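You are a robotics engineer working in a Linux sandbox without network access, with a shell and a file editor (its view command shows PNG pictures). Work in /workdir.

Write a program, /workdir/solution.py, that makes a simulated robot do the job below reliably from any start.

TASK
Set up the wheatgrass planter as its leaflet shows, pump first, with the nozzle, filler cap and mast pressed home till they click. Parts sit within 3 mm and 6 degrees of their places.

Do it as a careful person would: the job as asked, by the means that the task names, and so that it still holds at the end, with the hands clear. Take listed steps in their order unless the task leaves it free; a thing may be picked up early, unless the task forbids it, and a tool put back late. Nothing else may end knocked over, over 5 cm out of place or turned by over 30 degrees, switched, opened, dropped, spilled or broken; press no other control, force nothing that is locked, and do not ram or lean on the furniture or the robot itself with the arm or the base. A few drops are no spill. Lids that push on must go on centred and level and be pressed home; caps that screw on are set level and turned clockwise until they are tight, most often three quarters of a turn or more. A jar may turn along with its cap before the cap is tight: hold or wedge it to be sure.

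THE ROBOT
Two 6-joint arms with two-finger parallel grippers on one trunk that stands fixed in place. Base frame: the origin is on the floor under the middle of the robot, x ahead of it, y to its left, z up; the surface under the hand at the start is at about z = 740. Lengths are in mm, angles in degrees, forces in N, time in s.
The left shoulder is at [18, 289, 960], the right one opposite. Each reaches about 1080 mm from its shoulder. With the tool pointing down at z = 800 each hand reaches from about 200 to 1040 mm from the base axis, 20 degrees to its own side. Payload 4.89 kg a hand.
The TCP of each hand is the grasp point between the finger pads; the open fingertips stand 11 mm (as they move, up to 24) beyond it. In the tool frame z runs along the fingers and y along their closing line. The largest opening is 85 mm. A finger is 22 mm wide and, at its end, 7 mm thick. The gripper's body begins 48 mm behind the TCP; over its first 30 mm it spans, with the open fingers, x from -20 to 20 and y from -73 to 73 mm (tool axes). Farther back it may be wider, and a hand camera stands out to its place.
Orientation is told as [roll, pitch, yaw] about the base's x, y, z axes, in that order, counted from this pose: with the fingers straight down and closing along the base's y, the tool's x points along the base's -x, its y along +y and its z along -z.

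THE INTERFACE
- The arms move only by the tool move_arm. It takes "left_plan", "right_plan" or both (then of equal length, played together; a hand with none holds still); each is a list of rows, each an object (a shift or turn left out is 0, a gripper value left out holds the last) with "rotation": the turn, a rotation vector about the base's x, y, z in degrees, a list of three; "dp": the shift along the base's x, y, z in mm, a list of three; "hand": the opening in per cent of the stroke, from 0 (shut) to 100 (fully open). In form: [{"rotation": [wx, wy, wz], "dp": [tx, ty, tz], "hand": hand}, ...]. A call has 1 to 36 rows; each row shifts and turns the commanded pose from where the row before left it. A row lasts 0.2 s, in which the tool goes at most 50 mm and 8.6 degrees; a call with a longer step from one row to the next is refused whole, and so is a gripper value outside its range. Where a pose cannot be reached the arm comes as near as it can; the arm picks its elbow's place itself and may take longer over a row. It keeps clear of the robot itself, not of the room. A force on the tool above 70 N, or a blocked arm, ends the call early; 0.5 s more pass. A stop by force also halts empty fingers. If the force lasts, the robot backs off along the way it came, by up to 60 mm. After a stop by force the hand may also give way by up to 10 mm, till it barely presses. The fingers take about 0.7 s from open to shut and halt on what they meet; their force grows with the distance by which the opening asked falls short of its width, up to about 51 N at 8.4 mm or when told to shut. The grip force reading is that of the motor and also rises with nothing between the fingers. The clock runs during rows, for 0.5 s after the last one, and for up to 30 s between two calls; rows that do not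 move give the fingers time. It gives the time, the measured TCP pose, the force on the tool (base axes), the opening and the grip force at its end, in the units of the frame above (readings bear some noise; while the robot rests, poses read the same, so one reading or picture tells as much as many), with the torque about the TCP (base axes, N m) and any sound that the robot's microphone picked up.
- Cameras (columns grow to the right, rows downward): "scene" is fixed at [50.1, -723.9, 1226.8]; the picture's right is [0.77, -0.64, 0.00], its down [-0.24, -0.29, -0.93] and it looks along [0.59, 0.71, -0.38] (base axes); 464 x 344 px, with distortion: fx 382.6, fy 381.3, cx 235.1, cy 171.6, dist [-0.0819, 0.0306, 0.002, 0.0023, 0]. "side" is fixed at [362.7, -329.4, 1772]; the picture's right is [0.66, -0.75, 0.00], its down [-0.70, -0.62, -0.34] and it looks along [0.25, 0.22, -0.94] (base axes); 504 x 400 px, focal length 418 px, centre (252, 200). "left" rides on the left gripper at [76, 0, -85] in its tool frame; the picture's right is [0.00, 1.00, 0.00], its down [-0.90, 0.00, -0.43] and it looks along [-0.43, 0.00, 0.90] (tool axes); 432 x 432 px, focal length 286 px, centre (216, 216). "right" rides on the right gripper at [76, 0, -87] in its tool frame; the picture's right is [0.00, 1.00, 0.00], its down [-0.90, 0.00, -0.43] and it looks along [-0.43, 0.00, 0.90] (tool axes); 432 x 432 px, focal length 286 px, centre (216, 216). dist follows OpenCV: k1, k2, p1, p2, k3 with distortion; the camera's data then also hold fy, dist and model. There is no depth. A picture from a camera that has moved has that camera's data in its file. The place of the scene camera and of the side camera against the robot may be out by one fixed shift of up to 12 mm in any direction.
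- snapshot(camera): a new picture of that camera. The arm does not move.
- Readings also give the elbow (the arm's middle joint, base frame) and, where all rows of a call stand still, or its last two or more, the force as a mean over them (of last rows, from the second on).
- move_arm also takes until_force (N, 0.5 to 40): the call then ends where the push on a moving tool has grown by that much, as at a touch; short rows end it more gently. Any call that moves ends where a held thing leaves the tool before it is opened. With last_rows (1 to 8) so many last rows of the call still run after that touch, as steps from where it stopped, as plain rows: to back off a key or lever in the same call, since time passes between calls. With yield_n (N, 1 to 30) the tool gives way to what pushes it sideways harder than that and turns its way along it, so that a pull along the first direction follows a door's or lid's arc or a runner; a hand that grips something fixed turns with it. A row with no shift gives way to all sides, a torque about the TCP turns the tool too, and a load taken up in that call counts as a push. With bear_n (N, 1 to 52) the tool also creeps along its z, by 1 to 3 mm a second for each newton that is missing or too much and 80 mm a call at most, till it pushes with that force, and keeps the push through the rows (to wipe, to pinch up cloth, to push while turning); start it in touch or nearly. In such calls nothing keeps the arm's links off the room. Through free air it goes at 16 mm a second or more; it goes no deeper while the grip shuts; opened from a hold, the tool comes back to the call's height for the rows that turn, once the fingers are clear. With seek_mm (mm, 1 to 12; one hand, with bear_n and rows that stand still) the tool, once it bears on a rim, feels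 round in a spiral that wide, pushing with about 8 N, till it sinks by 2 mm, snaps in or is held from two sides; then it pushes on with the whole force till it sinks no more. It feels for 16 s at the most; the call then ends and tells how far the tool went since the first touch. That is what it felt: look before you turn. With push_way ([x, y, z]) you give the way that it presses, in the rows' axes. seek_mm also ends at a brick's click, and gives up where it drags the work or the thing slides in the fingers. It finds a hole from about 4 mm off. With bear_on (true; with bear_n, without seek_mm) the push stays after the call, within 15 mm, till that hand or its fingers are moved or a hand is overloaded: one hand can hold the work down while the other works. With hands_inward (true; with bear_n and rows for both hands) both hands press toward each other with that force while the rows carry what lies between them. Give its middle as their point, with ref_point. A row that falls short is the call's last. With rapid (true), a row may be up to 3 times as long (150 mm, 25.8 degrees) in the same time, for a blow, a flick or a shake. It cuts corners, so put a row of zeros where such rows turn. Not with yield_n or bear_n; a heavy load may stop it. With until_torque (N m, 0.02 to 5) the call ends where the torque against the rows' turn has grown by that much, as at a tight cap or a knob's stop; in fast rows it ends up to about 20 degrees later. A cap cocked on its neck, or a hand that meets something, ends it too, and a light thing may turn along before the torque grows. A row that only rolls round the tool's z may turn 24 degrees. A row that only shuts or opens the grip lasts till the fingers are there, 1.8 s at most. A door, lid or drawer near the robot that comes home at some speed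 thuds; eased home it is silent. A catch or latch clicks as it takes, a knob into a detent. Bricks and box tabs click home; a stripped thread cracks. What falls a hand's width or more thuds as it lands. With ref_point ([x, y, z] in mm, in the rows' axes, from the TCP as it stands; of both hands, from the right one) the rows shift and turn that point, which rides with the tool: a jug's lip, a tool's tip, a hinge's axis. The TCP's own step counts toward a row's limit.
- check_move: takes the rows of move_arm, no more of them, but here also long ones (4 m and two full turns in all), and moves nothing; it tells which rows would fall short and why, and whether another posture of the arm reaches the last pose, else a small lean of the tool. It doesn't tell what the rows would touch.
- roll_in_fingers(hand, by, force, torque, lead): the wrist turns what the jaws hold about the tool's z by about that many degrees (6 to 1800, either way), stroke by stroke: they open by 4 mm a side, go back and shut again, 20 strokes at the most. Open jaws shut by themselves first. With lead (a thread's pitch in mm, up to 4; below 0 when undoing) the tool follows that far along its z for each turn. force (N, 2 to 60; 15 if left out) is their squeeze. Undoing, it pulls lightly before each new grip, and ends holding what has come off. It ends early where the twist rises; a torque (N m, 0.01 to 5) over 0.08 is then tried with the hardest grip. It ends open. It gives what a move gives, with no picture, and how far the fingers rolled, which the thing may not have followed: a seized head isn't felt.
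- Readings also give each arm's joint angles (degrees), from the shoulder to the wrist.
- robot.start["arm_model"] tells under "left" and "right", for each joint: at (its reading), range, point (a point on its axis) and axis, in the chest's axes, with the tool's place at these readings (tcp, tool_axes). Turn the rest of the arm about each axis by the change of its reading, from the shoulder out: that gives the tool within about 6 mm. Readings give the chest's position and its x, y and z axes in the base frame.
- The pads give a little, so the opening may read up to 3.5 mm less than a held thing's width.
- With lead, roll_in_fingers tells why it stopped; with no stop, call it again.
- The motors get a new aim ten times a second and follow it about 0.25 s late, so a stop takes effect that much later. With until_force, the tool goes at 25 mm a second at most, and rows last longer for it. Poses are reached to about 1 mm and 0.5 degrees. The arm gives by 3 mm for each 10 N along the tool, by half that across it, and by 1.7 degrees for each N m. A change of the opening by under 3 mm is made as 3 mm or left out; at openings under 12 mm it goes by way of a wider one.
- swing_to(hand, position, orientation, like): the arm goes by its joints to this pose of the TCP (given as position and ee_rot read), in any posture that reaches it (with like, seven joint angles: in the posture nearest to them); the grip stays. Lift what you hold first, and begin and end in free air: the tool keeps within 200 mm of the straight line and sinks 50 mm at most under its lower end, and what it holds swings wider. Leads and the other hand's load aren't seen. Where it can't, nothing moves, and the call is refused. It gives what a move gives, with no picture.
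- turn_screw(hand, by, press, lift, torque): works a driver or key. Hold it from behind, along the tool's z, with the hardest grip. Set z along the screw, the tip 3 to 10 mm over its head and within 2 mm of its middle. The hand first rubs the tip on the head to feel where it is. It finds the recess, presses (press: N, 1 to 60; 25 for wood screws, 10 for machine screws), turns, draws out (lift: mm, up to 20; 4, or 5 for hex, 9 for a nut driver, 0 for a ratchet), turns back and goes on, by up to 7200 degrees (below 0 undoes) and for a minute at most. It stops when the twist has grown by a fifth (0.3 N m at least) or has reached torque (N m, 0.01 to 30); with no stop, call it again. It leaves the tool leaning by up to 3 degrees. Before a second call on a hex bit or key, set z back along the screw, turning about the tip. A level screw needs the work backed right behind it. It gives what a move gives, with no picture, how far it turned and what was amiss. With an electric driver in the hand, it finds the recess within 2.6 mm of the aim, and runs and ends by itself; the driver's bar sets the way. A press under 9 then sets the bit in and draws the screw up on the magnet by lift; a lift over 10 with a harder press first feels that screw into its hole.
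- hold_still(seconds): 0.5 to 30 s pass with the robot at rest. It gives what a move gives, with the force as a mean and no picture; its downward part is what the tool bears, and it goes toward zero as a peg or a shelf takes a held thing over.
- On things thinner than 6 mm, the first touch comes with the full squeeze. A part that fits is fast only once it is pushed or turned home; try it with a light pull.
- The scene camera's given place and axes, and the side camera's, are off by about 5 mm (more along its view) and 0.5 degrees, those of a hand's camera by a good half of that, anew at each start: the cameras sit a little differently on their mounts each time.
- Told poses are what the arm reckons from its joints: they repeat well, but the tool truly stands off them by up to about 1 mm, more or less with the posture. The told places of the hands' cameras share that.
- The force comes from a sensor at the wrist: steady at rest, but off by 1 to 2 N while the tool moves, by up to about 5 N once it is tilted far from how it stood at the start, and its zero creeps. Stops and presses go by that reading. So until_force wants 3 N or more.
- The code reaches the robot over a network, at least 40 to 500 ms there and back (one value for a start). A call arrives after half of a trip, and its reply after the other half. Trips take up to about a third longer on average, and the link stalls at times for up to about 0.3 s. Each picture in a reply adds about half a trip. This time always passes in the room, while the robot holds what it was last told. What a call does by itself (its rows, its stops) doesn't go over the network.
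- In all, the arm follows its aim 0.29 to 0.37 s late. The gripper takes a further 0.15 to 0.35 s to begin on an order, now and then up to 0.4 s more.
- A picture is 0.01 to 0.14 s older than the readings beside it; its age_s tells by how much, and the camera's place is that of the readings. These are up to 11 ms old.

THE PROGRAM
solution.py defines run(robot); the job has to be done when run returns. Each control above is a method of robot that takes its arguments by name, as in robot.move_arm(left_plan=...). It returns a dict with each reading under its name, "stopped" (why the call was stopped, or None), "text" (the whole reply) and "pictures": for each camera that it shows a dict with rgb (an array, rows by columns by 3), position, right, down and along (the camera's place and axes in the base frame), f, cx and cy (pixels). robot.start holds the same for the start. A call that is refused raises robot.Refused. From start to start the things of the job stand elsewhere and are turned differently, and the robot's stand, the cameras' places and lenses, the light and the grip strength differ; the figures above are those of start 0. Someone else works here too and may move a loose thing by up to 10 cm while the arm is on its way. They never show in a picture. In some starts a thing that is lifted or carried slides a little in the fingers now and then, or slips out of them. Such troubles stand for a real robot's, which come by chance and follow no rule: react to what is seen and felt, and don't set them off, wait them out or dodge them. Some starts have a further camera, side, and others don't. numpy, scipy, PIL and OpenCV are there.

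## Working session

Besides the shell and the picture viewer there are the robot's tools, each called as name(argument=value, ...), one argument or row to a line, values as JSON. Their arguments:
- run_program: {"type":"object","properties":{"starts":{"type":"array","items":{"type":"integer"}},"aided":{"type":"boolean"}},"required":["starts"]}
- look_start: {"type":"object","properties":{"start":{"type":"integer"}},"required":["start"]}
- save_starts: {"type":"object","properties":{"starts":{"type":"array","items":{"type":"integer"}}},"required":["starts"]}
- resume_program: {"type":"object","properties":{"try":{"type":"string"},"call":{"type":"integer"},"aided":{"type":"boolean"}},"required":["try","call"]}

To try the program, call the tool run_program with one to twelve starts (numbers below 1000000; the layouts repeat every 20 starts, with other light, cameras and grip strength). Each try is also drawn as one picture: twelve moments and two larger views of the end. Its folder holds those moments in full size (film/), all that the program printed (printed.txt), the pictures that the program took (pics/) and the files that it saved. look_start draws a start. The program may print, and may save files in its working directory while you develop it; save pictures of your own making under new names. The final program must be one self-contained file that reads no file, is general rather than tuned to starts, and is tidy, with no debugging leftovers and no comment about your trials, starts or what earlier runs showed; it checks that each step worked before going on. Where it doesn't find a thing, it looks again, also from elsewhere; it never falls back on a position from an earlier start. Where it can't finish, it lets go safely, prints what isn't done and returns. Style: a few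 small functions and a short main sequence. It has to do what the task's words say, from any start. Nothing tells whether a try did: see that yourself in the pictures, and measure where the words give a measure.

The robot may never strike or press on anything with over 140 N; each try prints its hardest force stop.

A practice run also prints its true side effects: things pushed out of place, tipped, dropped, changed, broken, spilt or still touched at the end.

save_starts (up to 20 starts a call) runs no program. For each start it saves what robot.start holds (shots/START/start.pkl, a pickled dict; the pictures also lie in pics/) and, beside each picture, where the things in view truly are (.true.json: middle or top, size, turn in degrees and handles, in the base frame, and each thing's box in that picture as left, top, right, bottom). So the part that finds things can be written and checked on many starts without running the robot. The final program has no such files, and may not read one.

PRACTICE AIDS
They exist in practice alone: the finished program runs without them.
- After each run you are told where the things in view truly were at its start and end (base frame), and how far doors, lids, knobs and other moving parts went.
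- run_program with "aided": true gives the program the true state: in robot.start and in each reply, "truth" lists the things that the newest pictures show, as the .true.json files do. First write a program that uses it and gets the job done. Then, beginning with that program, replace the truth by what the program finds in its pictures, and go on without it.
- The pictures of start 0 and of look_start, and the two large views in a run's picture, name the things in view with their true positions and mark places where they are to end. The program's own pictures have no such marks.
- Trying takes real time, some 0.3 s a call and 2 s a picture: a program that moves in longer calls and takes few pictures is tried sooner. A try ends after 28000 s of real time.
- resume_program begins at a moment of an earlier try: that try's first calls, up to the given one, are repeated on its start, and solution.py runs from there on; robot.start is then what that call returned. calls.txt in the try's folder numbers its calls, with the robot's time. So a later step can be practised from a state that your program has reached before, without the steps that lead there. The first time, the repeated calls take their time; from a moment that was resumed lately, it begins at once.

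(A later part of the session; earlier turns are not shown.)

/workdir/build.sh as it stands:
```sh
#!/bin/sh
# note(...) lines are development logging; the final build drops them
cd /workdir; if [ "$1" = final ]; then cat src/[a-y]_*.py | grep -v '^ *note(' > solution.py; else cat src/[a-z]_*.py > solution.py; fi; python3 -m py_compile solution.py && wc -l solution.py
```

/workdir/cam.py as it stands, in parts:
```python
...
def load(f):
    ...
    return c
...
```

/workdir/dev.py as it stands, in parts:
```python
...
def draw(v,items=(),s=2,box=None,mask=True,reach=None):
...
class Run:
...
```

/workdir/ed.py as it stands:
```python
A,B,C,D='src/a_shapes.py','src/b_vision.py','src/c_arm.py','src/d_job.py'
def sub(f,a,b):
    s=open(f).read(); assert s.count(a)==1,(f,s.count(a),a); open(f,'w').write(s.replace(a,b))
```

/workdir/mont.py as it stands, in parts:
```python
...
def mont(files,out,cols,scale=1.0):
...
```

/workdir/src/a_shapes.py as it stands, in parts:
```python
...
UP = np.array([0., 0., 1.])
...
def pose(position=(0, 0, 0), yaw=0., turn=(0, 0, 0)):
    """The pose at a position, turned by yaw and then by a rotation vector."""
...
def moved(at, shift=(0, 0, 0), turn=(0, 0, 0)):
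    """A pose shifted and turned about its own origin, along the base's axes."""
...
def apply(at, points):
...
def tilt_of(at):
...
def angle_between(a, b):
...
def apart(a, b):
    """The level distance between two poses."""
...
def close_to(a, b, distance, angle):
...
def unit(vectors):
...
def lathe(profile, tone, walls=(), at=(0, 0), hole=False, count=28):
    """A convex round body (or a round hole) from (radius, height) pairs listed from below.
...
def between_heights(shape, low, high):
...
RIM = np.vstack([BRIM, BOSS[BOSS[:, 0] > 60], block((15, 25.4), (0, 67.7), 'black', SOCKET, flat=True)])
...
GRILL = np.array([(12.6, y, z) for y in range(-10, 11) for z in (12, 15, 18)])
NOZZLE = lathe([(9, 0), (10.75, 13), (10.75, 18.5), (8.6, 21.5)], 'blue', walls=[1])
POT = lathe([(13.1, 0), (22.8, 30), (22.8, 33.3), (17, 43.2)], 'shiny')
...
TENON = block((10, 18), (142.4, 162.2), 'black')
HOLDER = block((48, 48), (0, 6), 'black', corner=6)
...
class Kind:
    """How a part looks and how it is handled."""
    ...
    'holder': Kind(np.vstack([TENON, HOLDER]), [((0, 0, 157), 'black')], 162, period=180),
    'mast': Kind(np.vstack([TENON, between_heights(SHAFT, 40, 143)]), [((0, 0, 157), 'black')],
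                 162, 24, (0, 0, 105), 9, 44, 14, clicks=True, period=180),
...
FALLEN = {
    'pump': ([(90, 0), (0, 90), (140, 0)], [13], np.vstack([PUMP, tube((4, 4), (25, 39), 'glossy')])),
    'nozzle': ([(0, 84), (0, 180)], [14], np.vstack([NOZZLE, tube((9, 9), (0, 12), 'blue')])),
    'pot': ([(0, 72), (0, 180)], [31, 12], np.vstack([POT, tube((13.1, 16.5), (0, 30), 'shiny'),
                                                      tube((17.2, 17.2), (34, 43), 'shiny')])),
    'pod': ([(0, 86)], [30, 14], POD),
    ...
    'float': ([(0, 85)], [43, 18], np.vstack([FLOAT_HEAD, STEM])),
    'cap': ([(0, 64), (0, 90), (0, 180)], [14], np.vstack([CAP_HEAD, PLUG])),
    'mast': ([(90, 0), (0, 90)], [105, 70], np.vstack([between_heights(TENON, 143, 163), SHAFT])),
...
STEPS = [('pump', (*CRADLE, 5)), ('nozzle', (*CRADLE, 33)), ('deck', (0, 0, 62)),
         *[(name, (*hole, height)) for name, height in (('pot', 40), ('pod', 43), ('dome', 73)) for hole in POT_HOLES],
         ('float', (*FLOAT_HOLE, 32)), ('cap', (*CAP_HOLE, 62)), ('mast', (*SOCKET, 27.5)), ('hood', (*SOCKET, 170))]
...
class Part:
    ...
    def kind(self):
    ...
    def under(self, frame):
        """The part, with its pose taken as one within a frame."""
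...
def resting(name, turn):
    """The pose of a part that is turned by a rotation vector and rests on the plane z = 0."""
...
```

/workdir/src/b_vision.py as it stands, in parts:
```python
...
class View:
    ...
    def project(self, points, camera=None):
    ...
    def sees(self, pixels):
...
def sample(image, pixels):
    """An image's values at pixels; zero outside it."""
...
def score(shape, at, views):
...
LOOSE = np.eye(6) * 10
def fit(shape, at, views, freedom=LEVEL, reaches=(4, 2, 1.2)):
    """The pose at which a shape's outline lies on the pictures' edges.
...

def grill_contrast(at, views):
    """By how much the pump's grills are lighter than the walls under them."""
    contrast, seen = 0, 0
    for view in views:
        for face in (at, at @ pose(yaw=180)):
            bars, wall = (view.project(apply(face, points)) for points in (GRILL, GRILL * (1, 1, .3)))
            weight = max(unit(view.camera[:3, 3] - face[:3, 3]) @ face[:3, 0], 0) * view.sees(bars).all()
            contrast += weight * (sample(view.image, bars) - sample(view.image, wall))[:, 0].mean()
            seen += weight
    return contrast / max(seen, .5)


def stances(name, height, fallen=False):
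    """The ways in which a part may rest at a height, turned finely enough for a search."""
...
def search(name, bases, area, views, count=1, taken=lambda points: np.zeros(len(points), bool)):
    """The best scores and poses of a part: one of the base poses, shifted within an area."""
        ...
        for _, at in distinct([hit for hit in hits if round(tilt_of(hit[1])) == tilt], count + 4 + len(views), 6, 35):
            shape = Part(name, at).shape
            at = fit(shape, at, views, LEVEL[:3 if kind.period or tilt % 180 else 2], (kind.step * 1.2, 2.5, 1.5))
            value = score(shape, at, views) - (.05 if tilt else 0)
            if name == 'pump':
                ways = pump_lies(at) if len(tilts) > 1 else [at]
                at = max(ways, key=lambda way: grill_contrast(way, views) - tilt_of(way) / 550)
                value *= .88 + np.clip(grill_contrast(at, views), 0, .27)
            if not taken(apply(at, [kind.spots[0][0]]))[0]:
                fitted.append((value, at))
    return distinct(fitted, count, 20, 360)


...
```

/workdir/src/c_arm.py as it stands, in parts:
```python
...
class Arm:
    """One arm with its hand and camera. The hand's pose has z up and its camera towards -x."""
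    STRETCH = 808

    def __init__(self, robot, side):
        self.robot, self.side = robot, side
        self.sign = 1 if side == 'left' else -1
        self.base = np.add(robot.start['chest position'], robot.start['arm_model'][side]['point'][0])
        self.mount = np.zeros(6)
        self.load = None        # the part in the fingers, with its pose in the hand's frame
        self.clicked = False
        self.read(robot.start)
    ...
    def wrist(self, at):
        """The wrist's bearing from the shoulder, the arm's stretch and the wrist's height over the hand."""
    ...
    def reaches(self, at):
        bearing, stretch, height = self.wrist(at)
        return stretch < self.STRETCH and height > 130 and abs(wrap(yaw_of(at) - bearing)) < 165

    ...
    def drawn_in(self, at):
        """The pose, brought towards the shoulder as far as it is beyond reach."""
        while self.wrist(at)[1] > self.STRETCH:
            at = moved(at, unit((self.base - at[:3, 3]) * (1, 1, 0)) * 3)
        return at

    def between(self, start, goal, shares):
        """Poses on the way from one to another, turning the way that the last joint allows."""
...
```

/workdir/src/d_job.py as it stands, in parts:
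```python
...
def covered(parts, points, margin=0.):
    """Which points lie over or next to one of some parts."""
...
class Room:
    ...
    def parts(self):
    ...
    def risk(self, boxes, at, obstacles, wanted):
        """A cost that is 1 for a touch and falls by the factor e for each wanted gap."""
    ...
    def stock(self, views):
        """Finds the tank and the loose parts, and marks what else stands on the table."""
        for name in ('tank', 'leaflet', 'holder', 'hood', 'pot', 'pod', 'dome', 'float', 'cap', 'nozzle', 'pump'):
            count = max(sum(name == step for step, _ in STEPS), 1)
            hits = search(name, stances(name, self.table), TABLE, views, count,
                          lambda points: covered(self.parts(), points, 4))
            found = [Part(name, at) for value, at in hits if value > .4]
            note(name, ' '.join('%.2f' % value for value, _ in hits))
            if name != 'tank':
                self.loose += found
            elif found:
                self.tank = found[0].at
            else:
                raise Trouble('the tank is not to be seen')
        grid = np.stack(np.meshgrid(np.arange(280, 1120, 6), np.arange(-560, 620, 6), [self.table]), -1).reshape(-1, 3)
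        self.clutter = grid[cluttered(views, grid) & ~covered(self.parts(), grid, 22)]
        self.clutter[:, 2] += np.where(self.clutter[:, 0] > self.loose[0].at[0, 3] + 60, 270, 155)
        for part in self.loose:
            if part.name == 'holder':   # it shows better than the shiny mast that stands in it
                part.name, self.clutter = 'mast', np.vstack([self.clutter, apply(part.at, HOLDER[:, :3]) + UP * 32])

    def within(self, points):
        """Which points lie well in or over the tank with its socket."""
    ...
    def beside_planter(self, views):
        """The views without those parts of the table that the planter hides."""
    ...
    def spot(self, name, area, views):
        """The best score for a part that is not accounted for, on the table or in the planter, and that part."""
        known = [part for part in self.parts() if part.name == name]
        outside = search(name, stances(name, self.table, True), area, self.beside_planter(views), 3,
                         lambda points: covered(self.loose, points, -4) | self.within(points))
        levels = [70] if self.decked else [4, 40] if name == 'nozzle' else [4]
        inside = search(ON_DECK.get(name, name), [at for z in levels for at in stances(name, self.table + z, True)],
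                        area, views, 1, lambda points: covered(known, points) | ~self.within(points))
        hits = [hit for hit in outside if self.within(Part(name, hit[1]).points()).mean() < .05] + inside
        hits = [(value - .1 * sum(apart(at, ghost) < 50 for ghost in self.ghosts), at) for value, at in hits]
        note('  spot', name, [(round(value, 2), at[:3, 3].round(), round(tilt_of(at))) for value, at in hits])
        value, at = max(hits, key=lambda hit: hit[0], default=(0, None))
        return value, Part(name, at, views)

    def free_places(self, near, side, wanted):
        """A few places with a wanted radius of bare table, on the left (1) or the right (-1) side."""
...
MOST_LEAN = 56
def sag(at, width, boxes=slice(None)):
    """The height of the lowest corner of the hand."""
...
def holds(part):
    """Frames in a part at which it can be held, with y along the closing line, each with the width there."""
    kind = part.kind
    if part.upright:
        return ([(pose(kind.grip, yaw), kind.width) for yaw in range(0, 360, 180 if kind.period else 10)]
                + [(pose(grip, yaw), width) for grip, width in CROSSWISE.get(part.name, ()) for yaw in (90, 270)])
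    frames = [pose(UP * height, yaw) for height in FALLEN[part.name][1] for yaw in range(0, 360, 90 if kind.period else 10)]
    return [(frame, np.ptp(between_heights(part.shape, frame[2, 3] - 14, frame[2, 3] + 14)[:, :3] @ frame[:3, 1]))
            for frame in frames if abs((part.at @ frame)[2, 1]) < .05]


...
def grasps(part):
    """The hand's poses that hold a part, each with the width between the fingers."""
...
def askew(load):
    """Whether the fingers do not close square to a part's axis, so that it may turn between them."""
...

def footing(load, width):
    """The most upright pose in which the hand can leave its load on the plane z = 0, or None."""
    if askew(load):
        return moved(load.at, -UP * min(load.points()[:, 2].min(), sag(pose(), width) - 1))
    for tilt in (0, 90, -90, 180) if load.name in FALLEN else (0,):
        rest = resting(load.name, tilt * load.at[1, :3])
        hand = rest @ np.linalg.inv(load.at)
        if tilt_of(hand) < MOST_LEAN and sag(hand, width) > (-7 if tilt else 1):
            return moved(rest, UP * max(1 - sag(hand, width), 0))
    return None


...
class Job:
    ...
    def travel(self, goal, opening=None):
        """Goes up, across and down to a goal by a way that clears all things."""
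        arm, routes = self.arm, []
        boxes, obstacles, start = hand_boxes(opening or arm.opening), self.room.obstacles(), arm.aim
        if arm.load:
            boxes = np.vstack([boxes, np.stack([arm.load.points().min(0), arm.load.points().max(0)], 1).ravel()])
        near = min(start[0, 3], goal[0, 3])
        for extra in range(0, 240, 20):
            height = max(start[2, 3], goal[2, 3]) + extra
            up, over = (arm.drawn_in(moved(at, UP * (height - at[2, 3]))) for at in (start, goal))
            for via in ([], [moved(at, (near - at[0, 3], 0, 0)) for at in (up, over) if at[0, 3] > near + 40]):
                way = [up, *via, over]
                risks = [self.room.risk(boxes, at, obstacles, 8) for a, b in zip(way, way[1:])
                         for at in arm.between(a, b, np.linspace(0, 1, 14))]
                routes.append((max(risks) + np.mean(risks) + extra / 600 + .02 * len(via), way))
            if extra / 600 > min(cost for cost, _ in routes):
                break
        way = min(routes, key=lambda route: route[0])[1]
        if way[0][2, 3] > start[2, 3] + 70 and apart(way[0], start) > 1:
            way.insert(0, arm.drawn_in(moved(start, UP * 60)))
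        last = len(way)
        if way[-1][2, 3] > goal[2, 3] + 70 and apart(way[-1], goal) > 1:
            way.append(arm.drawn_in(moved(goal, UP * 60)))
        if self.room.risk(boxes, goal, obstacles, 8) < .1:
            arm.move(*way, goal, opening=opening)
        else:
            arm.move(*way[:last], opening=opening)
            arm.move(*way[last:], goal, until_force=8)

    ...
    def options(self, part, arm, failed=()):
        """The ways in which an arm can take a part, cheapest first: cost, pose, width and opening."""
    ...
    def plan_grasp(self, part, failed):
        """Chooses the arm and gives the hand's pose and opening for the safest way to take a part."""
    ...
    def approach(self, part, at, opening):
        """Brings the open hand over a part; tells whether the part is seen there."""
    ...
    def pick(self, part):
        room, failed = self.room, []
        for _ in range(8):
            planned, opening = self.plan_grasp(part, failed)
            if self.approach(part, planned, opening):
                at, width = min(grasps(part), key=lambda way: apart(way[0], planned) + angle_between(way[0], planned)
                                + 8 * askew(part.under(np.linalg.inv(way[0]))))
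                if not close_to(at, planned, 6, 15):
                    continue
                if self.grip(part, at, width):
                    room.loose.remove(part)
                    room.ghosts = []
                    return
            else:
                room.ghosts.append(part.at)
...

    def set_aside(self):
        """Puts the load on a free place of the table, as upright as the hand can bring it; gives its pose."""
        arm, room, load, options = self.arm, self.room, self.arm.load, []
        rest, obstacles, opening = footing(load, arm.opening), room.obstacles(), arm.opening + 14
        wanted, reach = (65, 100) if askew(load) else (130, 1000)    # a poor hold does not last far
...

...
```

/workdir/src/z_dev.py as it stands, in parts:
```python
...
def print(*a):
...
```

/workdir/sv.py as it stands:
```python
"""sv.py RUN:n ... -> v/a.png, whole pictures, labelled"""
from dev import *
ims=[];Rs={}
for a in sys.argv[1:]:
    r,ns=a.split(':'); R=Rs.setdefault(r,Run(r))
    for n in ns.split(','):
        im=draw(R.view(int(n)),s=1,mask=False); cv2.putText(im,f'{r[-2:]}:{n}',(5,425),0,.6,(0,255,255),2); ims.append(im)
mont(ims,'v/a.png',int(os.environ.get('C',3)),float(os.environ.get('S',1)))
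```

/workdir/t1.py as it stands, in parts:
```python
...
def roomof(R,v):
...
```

View /workdir/v/a.png

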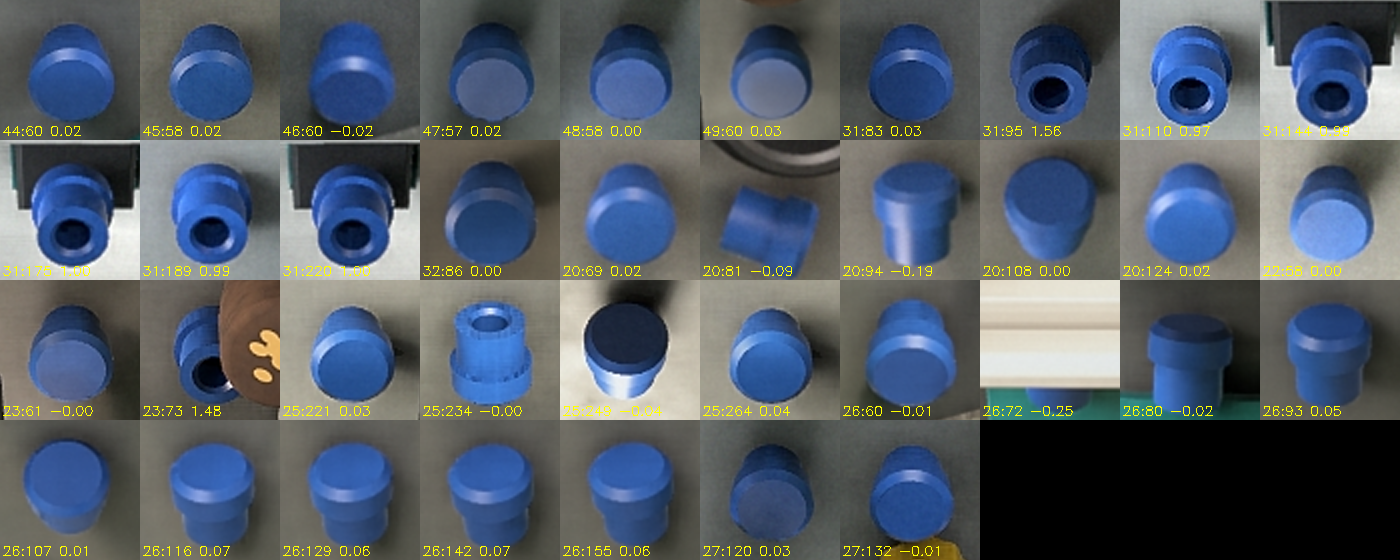

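```bash
cd /workdir && export OMP_NUM_THREADS=1 OPENBLAS_NUM_THREADS=1; cp -r src src_v8 && cat > e1.py <<'E'
from ed import *
# 1 hold heights, slack
sub(A,"'pump': ([(90, 0), (0, 90), (140, 0)], [13],","'pump': ([(90, 0), (0, 90), (140, 0)], [17],")
sub(A,"'nozzle': ([(0, 84), (0, 180)], [14],","'nozzle': ([(0, 84), (0, 180)], [15],")
sub(A,"'cap': ([(0, 64), (0, 90), (0, 180)], [14],","'cap': ([(0, 64), (0, 90), (0, 180)], [15.5],")
sub(D,"def footing(load, width):","def footing(load, width, slack=0):")
sub(D,"if tilt_of(hand) < MOST_LEAN and sag(hand, width) > (-7 if tilt else 1):","if tilt_of(hand) < MOST_LEAN + slack and sag(hand, width) > (-7 if tilt else 1) - slack:")
sub(D,"footing(load, arm.opening), room","footing(load, arm.opening, 2), room")
# 2 re-selection
sub(D,"""            planned, opening = self.plan_grasp(part, failed)
            if self.approach(part, planned, opening):
                at, width = min(grasps(part), key=lambda way: apart(way[0], planned) + angle_between(way[0], planned)
                                + 8 * askew(part.under(np.linalg.inv(way[0]))))
                if not close_to(at, planned, 6, 15):
                    continue
""","""            (planned, opening), tilt = self.plan_grasp(part, failed), tilt_of(part.at)
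            if self.approach(part, planned, opening):
                at, width = min(grasps(part), key=lambda way: np.linalg.norm((way[0] - planned)[:3, 3])
                                + angle_between(way[0], planned) + 8 * askew(part.under(np.linalg.inv(way[0]))))
                if not close_to(at, planned, 6, 15) or abs(tilt_of(part.at) - tilt) > 20:
                    continue
""")
# 3 widths
sub(D,"""    frames = [pose(UP * height, yaw) for height in FALLEN[part.name][1] for yaw in range(0, 360, 90 if kind.period else 10)]
    return [(frame, np.ptp(between_heights(part.shape, frame[2, 3] - 14, frame[2, 3] + 14)[:, :3] @ frame[:3, 1]))
""","""    _, heights, shape = FALLEN[part.name]
    frames = [pose(UP * height, yaw) for height in heights for yaw in range(0, 360, 90 if kind.period else 10)]
    return [(frame, np.ptp(between_heights(shape, frame[2, 3] - 14, frame[2, 3] + 14)[:, :3] @ frame[:3, 1]))
""")
# 4 nozzle bore
sub(A,"""NOZZLE = lathe(""","""BORE_RIM = np.array([apply(pose(turn=(turn, 0, 0)), UP * 6.7) for turn in range(0, 360, 45)])
NOZZLE = lathe(""")
sub(B,'''def grill_contrast(at, views):
    """By how much the pump's grills are lighter than the walls under them."""
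    contrast, seen = 0, 0
    for view in views:
        for face in (at, at @ pose(yaw=180)):
            bars, wall = (view.project(apply(face, points)) for points in (GRILL, GRILL * (1, 1, .3)))
            weight = max(unit(view.camera[:3, 3] - face[:3, 3]) @ face[:3, 0], 0) * view.sees(bars).all()
            contrast += weight * (sample(view.image, bars) - sample(view.image, wall))[:, 0].mean()
            seen += weight
    return contrast / max(seen, .5)
''','''def contrast(faces, light, dark, views):
    """By how much some points of a face are lighter than others; a face looks along its frame's x."""
    total, seen = 0, 0
    for view in views:
        for face in faces:
            first, second = (view.project(apply(face, points)) for points in (light, dark))
            weight = max(unit(view.camera[:3, 3] - face[:3, 3]) @ face[:3, 0], 0) * view.sees(first).all()
            total += weight * (sample(view.image, first) - sample(view.image, second))[:, 0].mean()
            seen += weight
    return total / max(seen, .5)


def grill_contrast(at, views):
    return contrast((at, at @ pose(yaw=180)), GRILL, GRILL * (1, 1, .3), views)


def shows_bore(at, views):
    """Whether a nozzle that stands on one of its ends has its bore on top."""
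    top = pose(apply(at, UP * 10.75) + UP * 10.75, turn=(0, -90, 0))
    return contrast([top], BORE_RIM, BORE_RIM * .3, views) > .35
''')
sub(B,"""            if not taken(apply(at, [kind.spots[0][0]]))[0]:""","""            elif name == 'nozzle' and len(tilts) > 1 and tilt % 180 == 0:
                value -= .4 * (shows_bore(at, views) != (tilt == 180))
            if not taken(apply(at, [kind.spots[0][0]]))[0]:""")
# 5 foot
sub(A,"""    'mast': Kind(np.vstack([TENON, between""","""    'foot': Kind(HOLDER, [((0, 0, 6), 'black')], 37, period=90),
    'mast': Kind(np.vstack([TENON, between""")
sub(D,"""        for part in self.loose:
            if part.name == 'holder':   # it shows better than the shiny mast that stands in it
                part.name, self.clutter = 'mast', np.vstack([self.clutter, apply(part.at, HOLDER[:, :3]) + UP * 32])
""","""        for part in [part for part in self.loose if part.name == 'holder']:    # it shows better than the shiny mast
            part.name = 'foot'
            self.loose.append(Part('mast', part.at))
""")
sub(D,"""        known = [part for part in self.parts() if part.name == name]
        outside = search(name, stances(name, self.table, True), area, self.beside_planter(views), 3,
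                         lambda points: covered(self.loose, points, -4) | self.within(points))
""","""        known = [part for part in self.parts() if part.name == name]
        others = [part for part in self.loose if {part.name, name} != {'foot', 'mast'}]
        outside = search(name, stances(name, self.table, True), area, self.beside_planter(views), 3,
                         lambda points: covered(others, points, -4) | self.within(points))
""")
# 6 fold limit
sub(C,"    STRETCH = 808\n","    FOLDED, STRETCHED = 190, 808    # the least and greatest distance from shoulder to wrist\n")
sub(C,"return stretch < self.STRETCH and height","return self.FOLDED < stretch < self.STRETCHED and height")
sub(C,"while self.wrist(at)[1] > self.STRETCH:","while self.wrist(at)[1] > self.STRETCHED:")
sub(D,"""                risks = [self.room.risk(boxes, at, obstacles, 8) for a, b in zip(way, way[1:])
                         for at in arm.between(a, b, np.linspace(0, 1, 14))]
""","""                risks = [self.room.risk(boxes, at, obstacles, 8) + (arm.wrist(at)[1] < arm.FOLDED - 20)
                         for a, b in zip(way, way[1:]) for at in arm.between(a, b, np.linspace(0, 1, 14))]
""")
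E
python3 e1.py && ./build.sh && cat > t31.py <<'E'
from t1 import *
class Fake:
    def __init__(s,R):
        import pickle; s.start=pickle.load(open(glob.glob('shots/*/start.pkl')[0],'rb'))
# abstract chain test: part lying in free space, count the regrasps needed
R=Run('030_start36'); v=R.view(88); room=roomof(R,v)
room.loose=[p for p in room.loose if p.name!='pump' or p.upright]
rng=np.random.default_rng(1)
for name in ('pump','nozzle','cap','pot','pod','dome','float','mast'):
  for turn in FALLEN[name][0]:
    res=[]
    for k in range(3):
        job=Job(Fake(R)); job.room=room; arm=job.arm=job.arms[1]
        room.to_do=lambda:[s for s in STEPS if s[0]==name]
        place=room.free_places(pose((600,-250,0)),-1,130)[k%2]
        part=Part(name,place@pose(yaw=rng.uniform(0,360))@resting(name,(*turn,0))); chain=[]
        arm.confirms=lambda at:True; job.travel=lambda *a:0; arm.lower=arm.open_to=arm.rise=lambda *a:0
        note=lambda *a:0
        for step in range(5):
            room.loose.append(part); O=job.options(part,arm); room.loose.remove(part)
            if not O: chain.append('none'); break
            c,at,w,o=O[0]; at=moved(at,rng.normal(0,.5,3),rng.normal(0,.4,3)); arm.at=arm.aim=at; arm.opening=w-1; arm.load=part.under(np.linalg.inv(at))
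            try: part=Part(name,job.set_aside())
            except Trouble: chain.append('noroom'); break
            chain.append('%d/%d'%(tilt_of(at),tilt_of(part.at)))
            if part.upright: break
        res.append(' '.join(chain))
    print(name,turn,res,flush=True)
E
timeout 570 python3 t31.py
```

```text
1556 solution.py
  aside 0.03 [ 360. -310.  739.] 0 55
  aside 0.15 [ 360. -220.  739.] 0 45
  aside 0.10 [ 360. -310.  739.] 0 45
pump (90, 0) ['34/0', '44/0', '45/0']
  aside 0.04 [ 360. -310.  739.] 0 54
  aside 0.80 [ 354. -321.  752.] 90 1
  aside 0.06 [ 360. -310.  739.] 0 45
  aside 0.77 [ 367. -321.  752.] 90 0
  aside 0.06 [ 360. -310.  739.] 0 55
pump (0, 90) ['35/0', '0/89 44/0', '0/89 35/0']
  aside 0.72 [ 354. -298.  764.] 90 50
  aside 0.04 [ 360. -310.  739.] 0 55
  aside 0.86 [ 360. -297.  757.] 90 50
  aside 0.07 [ 360. -310.  739.] 0 51
  aside 0.78 [ 360. -323.  763.] 90 50
  aside 0.03 [ 360. -310.  739.] 0 55
pump (140, 0) ['0/89 34/0', '0/89 39/0', '0/89 34/0']
  aside 0.03 [ 360. -310.  739.] 0 55
  aside 0.72 [ 372. -227.  750.] 90 5
  aside 0.18 [ 360. -310.  739.] 0 55
  aside 0.71 [ 360. -296.  750.] 90 5
  aside 0.07 [ 360. -310.  739.] 0 50
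nozzle (0, 84) ['29/0', '1/89 35/0', '0/89 40/0']
  aside 0.72 [ 362. -323.  754.] 90 55
  aside 0.03 [ 360. -310.  739.] 0 55
  aside 0.85 [ 360. -324.  753.] 90 55
  aside 0.03 [ 360. -310.  739.] 0 55
  aside 0.71 [ 363. -323.  754.] 90 55
  aside 0.03 [ 360. -310.  739.] 0 55
nozzle (0, 180) ['35/89 35/0', '34/89 35/0', '35/89 35/0']
  aside 0.08 [ 360. -310.  739.] 0 10
  aside 0.21 [ 360. -310.  739.] 0 55
  aside 0.08 [ 360. -310.  739.] 0 11
cap (0, 64) ['54/0', '9/0', '52/0']
  aside 0.04 [ 360. -310.  739.] 0 55
  aside 0.74 [ 373. -227.  753.] 90 0
  aside 0.18 [ 360. -310.  739.] 0 55
  aside 0.09 [ 360. -310.  739.] 0 45
cap (0, 90) ['35/0', '0/89 35/0', '44/0']
  aside 0.71 [ 363. -324.  754.] 90 55
  aside 0.03 [ 360. -310.  739.] 0 55
  aside 0.83 [ 363. -324.  754.] 90 55
  aside 0.03 [ 360. -310.  739.] 0 54
  aside 0.71 [ 362. -324.  754.] 90 55
  aside 0.03 [ 360. -310.  739.] 0 55
cap (0, 180) ['35/89 35/0', '34/89 35/0', '35/89 34/0']
  aside 0.09 [ 360. -310.  739.] 0 50
  aside 0.16 [ 360. -310.  739.] 0 50
  aside 0.07 [ 360. -310.  739.] 0 50
pot (0, 72) ['22/0', '22/0', '22/0']
```

```bash
cd /workdir && export OMP_NUM_THREADS=1 OPENBLAS_NUM_THREADS=1; W=2600 P='^mast.*dropped' python3 fl.py 030_start28 030_start29 030_start31 030_start32 030_start33 030_start34 030_start35
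```

```text
== 030_start28 mast (69, 0, 27.5) plan .00 lean 0|cl@1128 .72 [-.3 -.2] 0|dropped at [661. 42. 855]|seated .80 [.3 1.1]|seated .90 [.2 -.8]|seated .99 [1.5 .8]|seated .99 [1.5 -.3]|spot@1141 .76 [672 15 752], 90 (.71 [749 -105 752], 90 (.28 [626 18 810], 0|##|plan 1.14 lean 0|cl@1144 .79 [-4.7 6.8] 90|plan 1.16 lean 0|cl@1147 .8 [4.4 -6.6] 90|plan 1.14 lean 0|cl@1150 .82 [-4.2 6.6] 90|plan 1.16 lean 0|cl@1153 .82 [-.1 . ] 90|aside .45 [752. 158. 752] 90 1|spot@1164 .59 [750 156 752], 90 (.47 [752 4 752], 90 (.41 [614 153 817], 90|spot@1172 .59 [749 157 752], 90 (.37 [629 144 822], 90|spot@1194 .72 [804 352 740], 0 (.64 [744 352 740], 0 (.64 [784 352 740], 0 (.43 [637 161 822], 90|result drops 9 failed pump:139 pot:604 pod:988|
== 030_start33 mast (69, 0, 27.5) plan .01 lean 0|cl@880 .88 [-1. -1] 0|dropped at [684. 143. 855]|seated .84 [-1.2 .9]|seated .80 [.5 .3]|seated .84 [.7 .2]|seated .85 [-.2 -.2]|seated .99 [1.7 . ]|spot@894 .68 [859 268 747], 90 (.36 [965 261 752], 90 (.37 [681 260 822], 90|##|plan 1.12 lean 0|cl@897 .68 [-153.7 -21.2] 90|plan .70 lean 35|cl@901 .71 [9.6 1.3] 90|plan .85 lean 35|cl@905 .76 [. -.1] 90|aside .42 [45. 31. 740] 0 55|spot@918 .6 [450 311 740], 0 (.1 [595 330 822], 90|##|plan .03 lean 0|cl@921 .6 [-.3 -3.2] 0|h.26|t18.9|p18.4|h.44|t22.7|p22.5|h.50|t38.3|p15.6|h.28|t21.5|p21.1|h.38|t8.5|[953 heard snap]|push True [1.3 .4 -14.7]|seated .90 [5.9 .9]|planter .37 [-.6 1.1] -.2|seated .04 [-1. 2.2]|spot@966 .35 [682 270 822], 90|spot@974 .37 [696 -42 817], 90|spot@996 .66 [783 367 752], 90 (.63 [624 -316 740], 0 (.58 [824 373 740], 0 (.36 [698 261 817], 90|result drops 10 failed pump:141 cap:876|
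== 030_start35 mast (69, 0, 27.5) plan .01 lean 0|cl@780 .69 [-1.6 -.6] 0|dropped at [726. 21. 855]|seated .82 [.3 2. ]|seated .75 [.6 1.6]|seated .85 [.1 .1]|seated .81 [-.5 .8]|seated 1.00 [1.9 -.4]|seated .98 [1.3 .4]|spot@793 .61 [740 361 752], 90 (.46 [731 212 752], 90 (.49 [693 304 817], 90|##|plan 1.69 lean 40|cl@797 .67 [-12.4 -145.6] 90|plan .46 lean 35|cl@801 .71 [.4 7.7] 90|plan .46 lean 35|cl@805 .74 [-. -.1] 90|h-.06|planter .18 [1.1 -.7] .9|t4.|p9.3|[823 heard snap]|push True [.7 .1 5.5]|seated .16 [-.5 -.8]|seated .84 [-.6 -.2]
```

```bash
cd /workdir && export OMP_NUM_THREADS=1 OPENBLAS_NUM_THREADS=1; python3 - <<'E'
from dev import *
R=Run('030_start33'); print([n for n in R.V if 890<n<970])
E
python3 sv.py 030_start33:905,918,921,926,957,961; python3 cs.py 030_start33 921-958 | cut -c1-220
```

```text
[892, 894, 897, 901, 905, 916, 918, 921, 926, 931, 937, 943, 949, 958, 960, 962, 964, 966, 968]
921 snapshot
922 l left_pl=3 dp -0 -3 0 | at 448 308 938 rot 0 -0 45 w 39.9 f 0 J -3 -7 0 128 121 90 42 | 
923 l left_pl=18 until_f=5 dp 0 0 -70 | at 449 308 868 rot 0 -0 46 w 39.9 f 0 J -3 0 0 134 134 90 42 | 
924 l left_pl=1 dp 0 0 0 | at 449 308 869 rot 0 -0 46 w 24.4 f 30 J -3 0 0 134 134 90 42 | 
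925 l left_pl=26 dp 243 -207 96 | at 692 101 965 rot 0 0 0 w 24.4 f 30 J 16 31 0 76 107 90 16 | 
926 snapshot
927 l left_pl=2 dp 1 0 -15 | at 692 101 949 rot 0 0 0 w 24.4 f 30 J 16 32 0 77 109 90 16 | 
928 l left_pl=17 until_f=5 dp 0 0 -64 | at 693 100 915 rot 0 -0 0 w 24.1 f 30 J 16 34 0 80 114 90 16 | stopped in row 12 : the force on the tool changed by as much as was asked
929 l left_pl=16 bear_n=14 push_wa=[0, 0, -1] dp 0 0 0 | at 693 100 914 rot 0 -0 0 w 24.1 f 30 J 16 34 0 80 114 90 16 | 
930 l left_pl=1 dp 0 0 4 | at 693 100 914 rot 0 -0 0 w 24.1 f 30 J 16 34 0 80 114 90 16 | 
931 snapshot
932 l left_pl=2 dp 0 0 36 | at 692 100 947 rot 0 0 0 w 24.1 f 29 J 16 32 0 77 109 90 16 | 
933 l left_pl=2 dp 2 0 0 | at 694 100 947 rot 0 0 -0 w 24.1 f 30 J 16 32 0 77 109 90 16 | 
934 l left_pl=17 until_f=5 dp 0 0 -64 | at 694 101 919 rot 0 0 0 w 24.1 f 30 J 16 34 0 79 113 90 16 | stopped in row 10 : the force on the tool changed by as much as was asked
935 l left_pl=16 bear_n=14 push_wa=[0, 0, -1] dp 0 0 0 | at 694 101 918 rot 0 0 0 w 24.1 f 29 J 16 34 0 79 113 90 16 | 
936 l left_pl=1 dp 0 0 4 | at 694 101 918 rot 0 -0 0 w 24.1 f 29 J 16 34 0 79 113 90 16 | 
937 snapshot
938 l left_pl=2 dp 0 0 32 | at 694 101 948 rot 0 0 -0 w 24.1 f 29 J 16 32 0 77 109 90 16 | 
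939 l left_pl=2 dp -2 -0 0 | at 692 101 948 rot 0 0 -0 w 24.1 f 30 J 16 32 0 77 109 90 16 | 
940 l left_pl=17 until_f=5 dp 0 0 -64 | at 693 101 934 rot 0 -0 -0 w 24.1 f 30 J 16 33 0 78 111 90 16 | stopped in row 6 : the force on the tool changed by as much as was asked
941 l left_pl=16 bear_n=14 push_wa=[0, 0, -1] dp 0 0 0 | at 692 100 912 rot 0 -0 -0 w 24.1 f 29 J 16 34 0 80 114 90 16 | 
942 l left_pl=1 dp 0 0 4 | at 692 100 912 rot 0 -0 -0 w 24.1 f 30 J 16 34 0 80 115 90 16 | 
943 snapshot
944 l left_pl=2 dp 0 0 38 | at 693 101 948 rot 0 -0 -0 w 24.1 f 29 J 16 32 0 77 109 90 16 | 
945 l left_pl=2 dp 2 1 0 | at 694 102 948 rot 0 0 -0 w 24.1 f 29 J 16 32 0 77 109 90 16 | 
946 l left_pl=17 until_f=5 dp 0 0 -64 | at 694 101 917 rot 0 0 -0 w 24.1 f 30 J 16 34 0 79 113 90 16 | stopped in row 10 : the force on the tool changed by as much as was asked
947 l left_pl=16 bear_n=14 push_wa=[0, 0, -1] dp 0 0 0 | at 694 101 917 rot 0 0 -0 w 24.1 f 30 J 16 34 0 79 113 90 16 | 
948 l left_pl=1 dp 0 0 4 | at 694 101 917 rot 0 0 -0 w 24.1 f 29 J 16 34 0 79 113 90 16 | 
949 snapshot
950 l left_pl=2 dp 0 0 33 | at 694 102 947 rot 0 0 -0 w 24.1 f 30 J 16 32 0 77 109 90 16 | 
951 l left_pl=2 dp -1 -2 0 | at 694 101 947 rot 0 -0 0 w 24.1 f 29 J 16 32 0 77 109 90 16 | 
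952 l left_pl=17 until_f=5 dp 0 0 -64 | at 694 100 904 rot 0 -0 0 w 24.1 f 30 J 16 35 0 80 115 90 16 | stopped in row 13 : the force on the tool changed by as much as was asked
953 l left_pl=16 bear_n=35 push_wa=[0, 0, -1] dp 0 0 0 | at 695 100 881 rot 0 -1 0 w 24.1 f 30 J 16 36 0 82 118 91 16 | 
954 l left_pl=1 dp 0 0 10 | at 695 101 881 rot 0 -1 0 w 24.1 f 29 J 16 36 0 82 119 90 16 | 
955 l left_pl=1 dp 0 0 0 | at 694 101 882 rot 0 -1 0 w 32.7 f 0 J 16 36 0 82 119 90 16 | 
956 l left_pl=4 dp 0 0 103 | at 694 100 978 rot 0 -0 0 w 32.7 f 0 J 16 31 0 74 106 90 16 | 
957 l left_pl=1 until_f=8 dp 2 0 6 | at 694 100 983 rot 1 -1 0 w 32.7 f 0 J 16 31 0 74 105 91 16 | 
958 snapshotTraceback (most recent call last):
  File "/workdir/sv.py", line 7, in <module>
    im=draw(R.view(int(n)),s=1,mask=False); cv2.putText(im,f'{r[-2:]}:{n}',(5,425),0,.6,(0,255,255),2); ims.append(im)
            ~~~~~~^^^^^^^^
  File "/workdir/dev.py", line 35, in view
    m=s.V[n]; c=pic([f for f in sorted(glob.glob(s.d+'/pics/*.png'),key=lambda f:int(os.path.basename(f).split('_')[0])) if '/000_' not in f][list(s.V).index(n)]); v=View(c,m['hand'],m['opening'],s.p['mounts'][m['side']]); v.rgb=c['rgb']; v.parts=pickle.loads(m['room']); v.truth=s.calls[n-1].get('truth'); v.n=n; return v
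      ~~~^^^
KeyError: 957
```

```bash
cd /workdir && export OMP_NUM_THREADS=1 OPENBLAS_NUM_THREADS=1; python3 sv.py 030_start33:905,918,921,926,958,962
```

```text
(no output)
```

View /workdir/v/a.png

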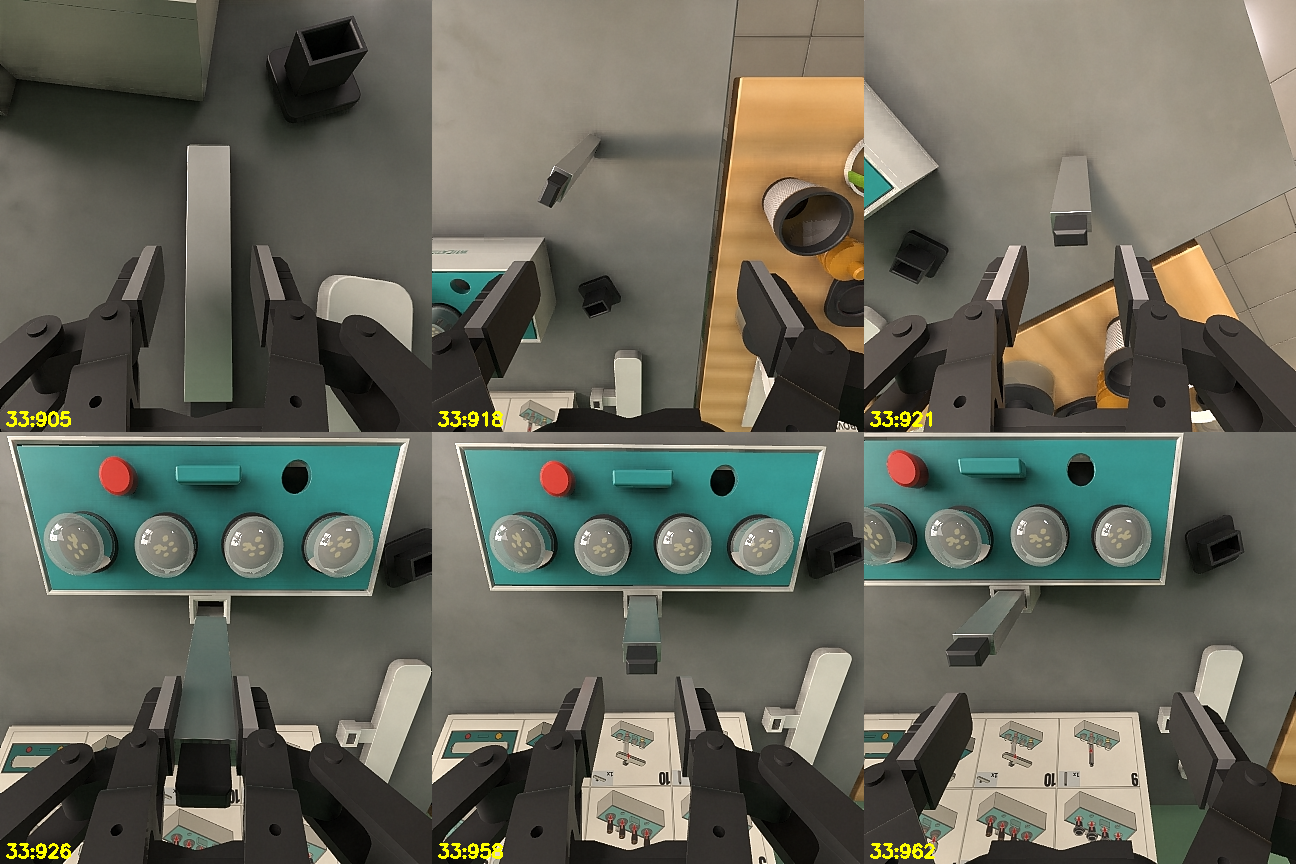

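```bash
cd /workdir && export OMP_NUM_THREADS=1 OPENBLAS_NUM_THREADS=1; python3 - <<'E'
from dev import *
R=Run('030_start33'); ims=[]
for n in (905,921,958,960,962):
    v=R.view(n); P=[Part(a,b) for a,b in v.parts]; tank=P[0].at
    it=[(RIM,tank)]
    if n>930: it+=[(FALLEN['mast'][2],tank@pose((69,0,27.5)))]
    else: it+=[(FALLEN['mast'][2],p.at) for p in P if p.name=='mast']
    ims.append(draw(v,it,s=1,mask=False))
V=[R.view(n) for n in (958,960,962)]
at=tank@pose((69,0,27.5))
f=fit(TENON,at,V,LOOSE[:3],(10,5,2,1.2)); print((f-at)[:3,3],score(TENON,f,V))
V=[R.view(n) for n in (916,918,921)]; at=[b for a,b in V[2].parts if a=='mast'][0]
f=fit(TENON,at,V,LOOSE[[0,1,2,5]],(10,5,2,1.2)); print((f-at)[:3,3],score(TENON,f,V))
mont(ims,'v/a.png',3,1.1)
print([ (t['name'] if 'name' in t else t) for t in (R.view(962).truth or [])][:3])
E
```

```text
[ 5.63007281  0.80720048 -2.12691613] 0.8324145020245572
[ 0.28314671 -0.57827733 -8.8157345 ] 0.7050195346464682
['black water pump', 'teal planter deck', 'black net pot']
```

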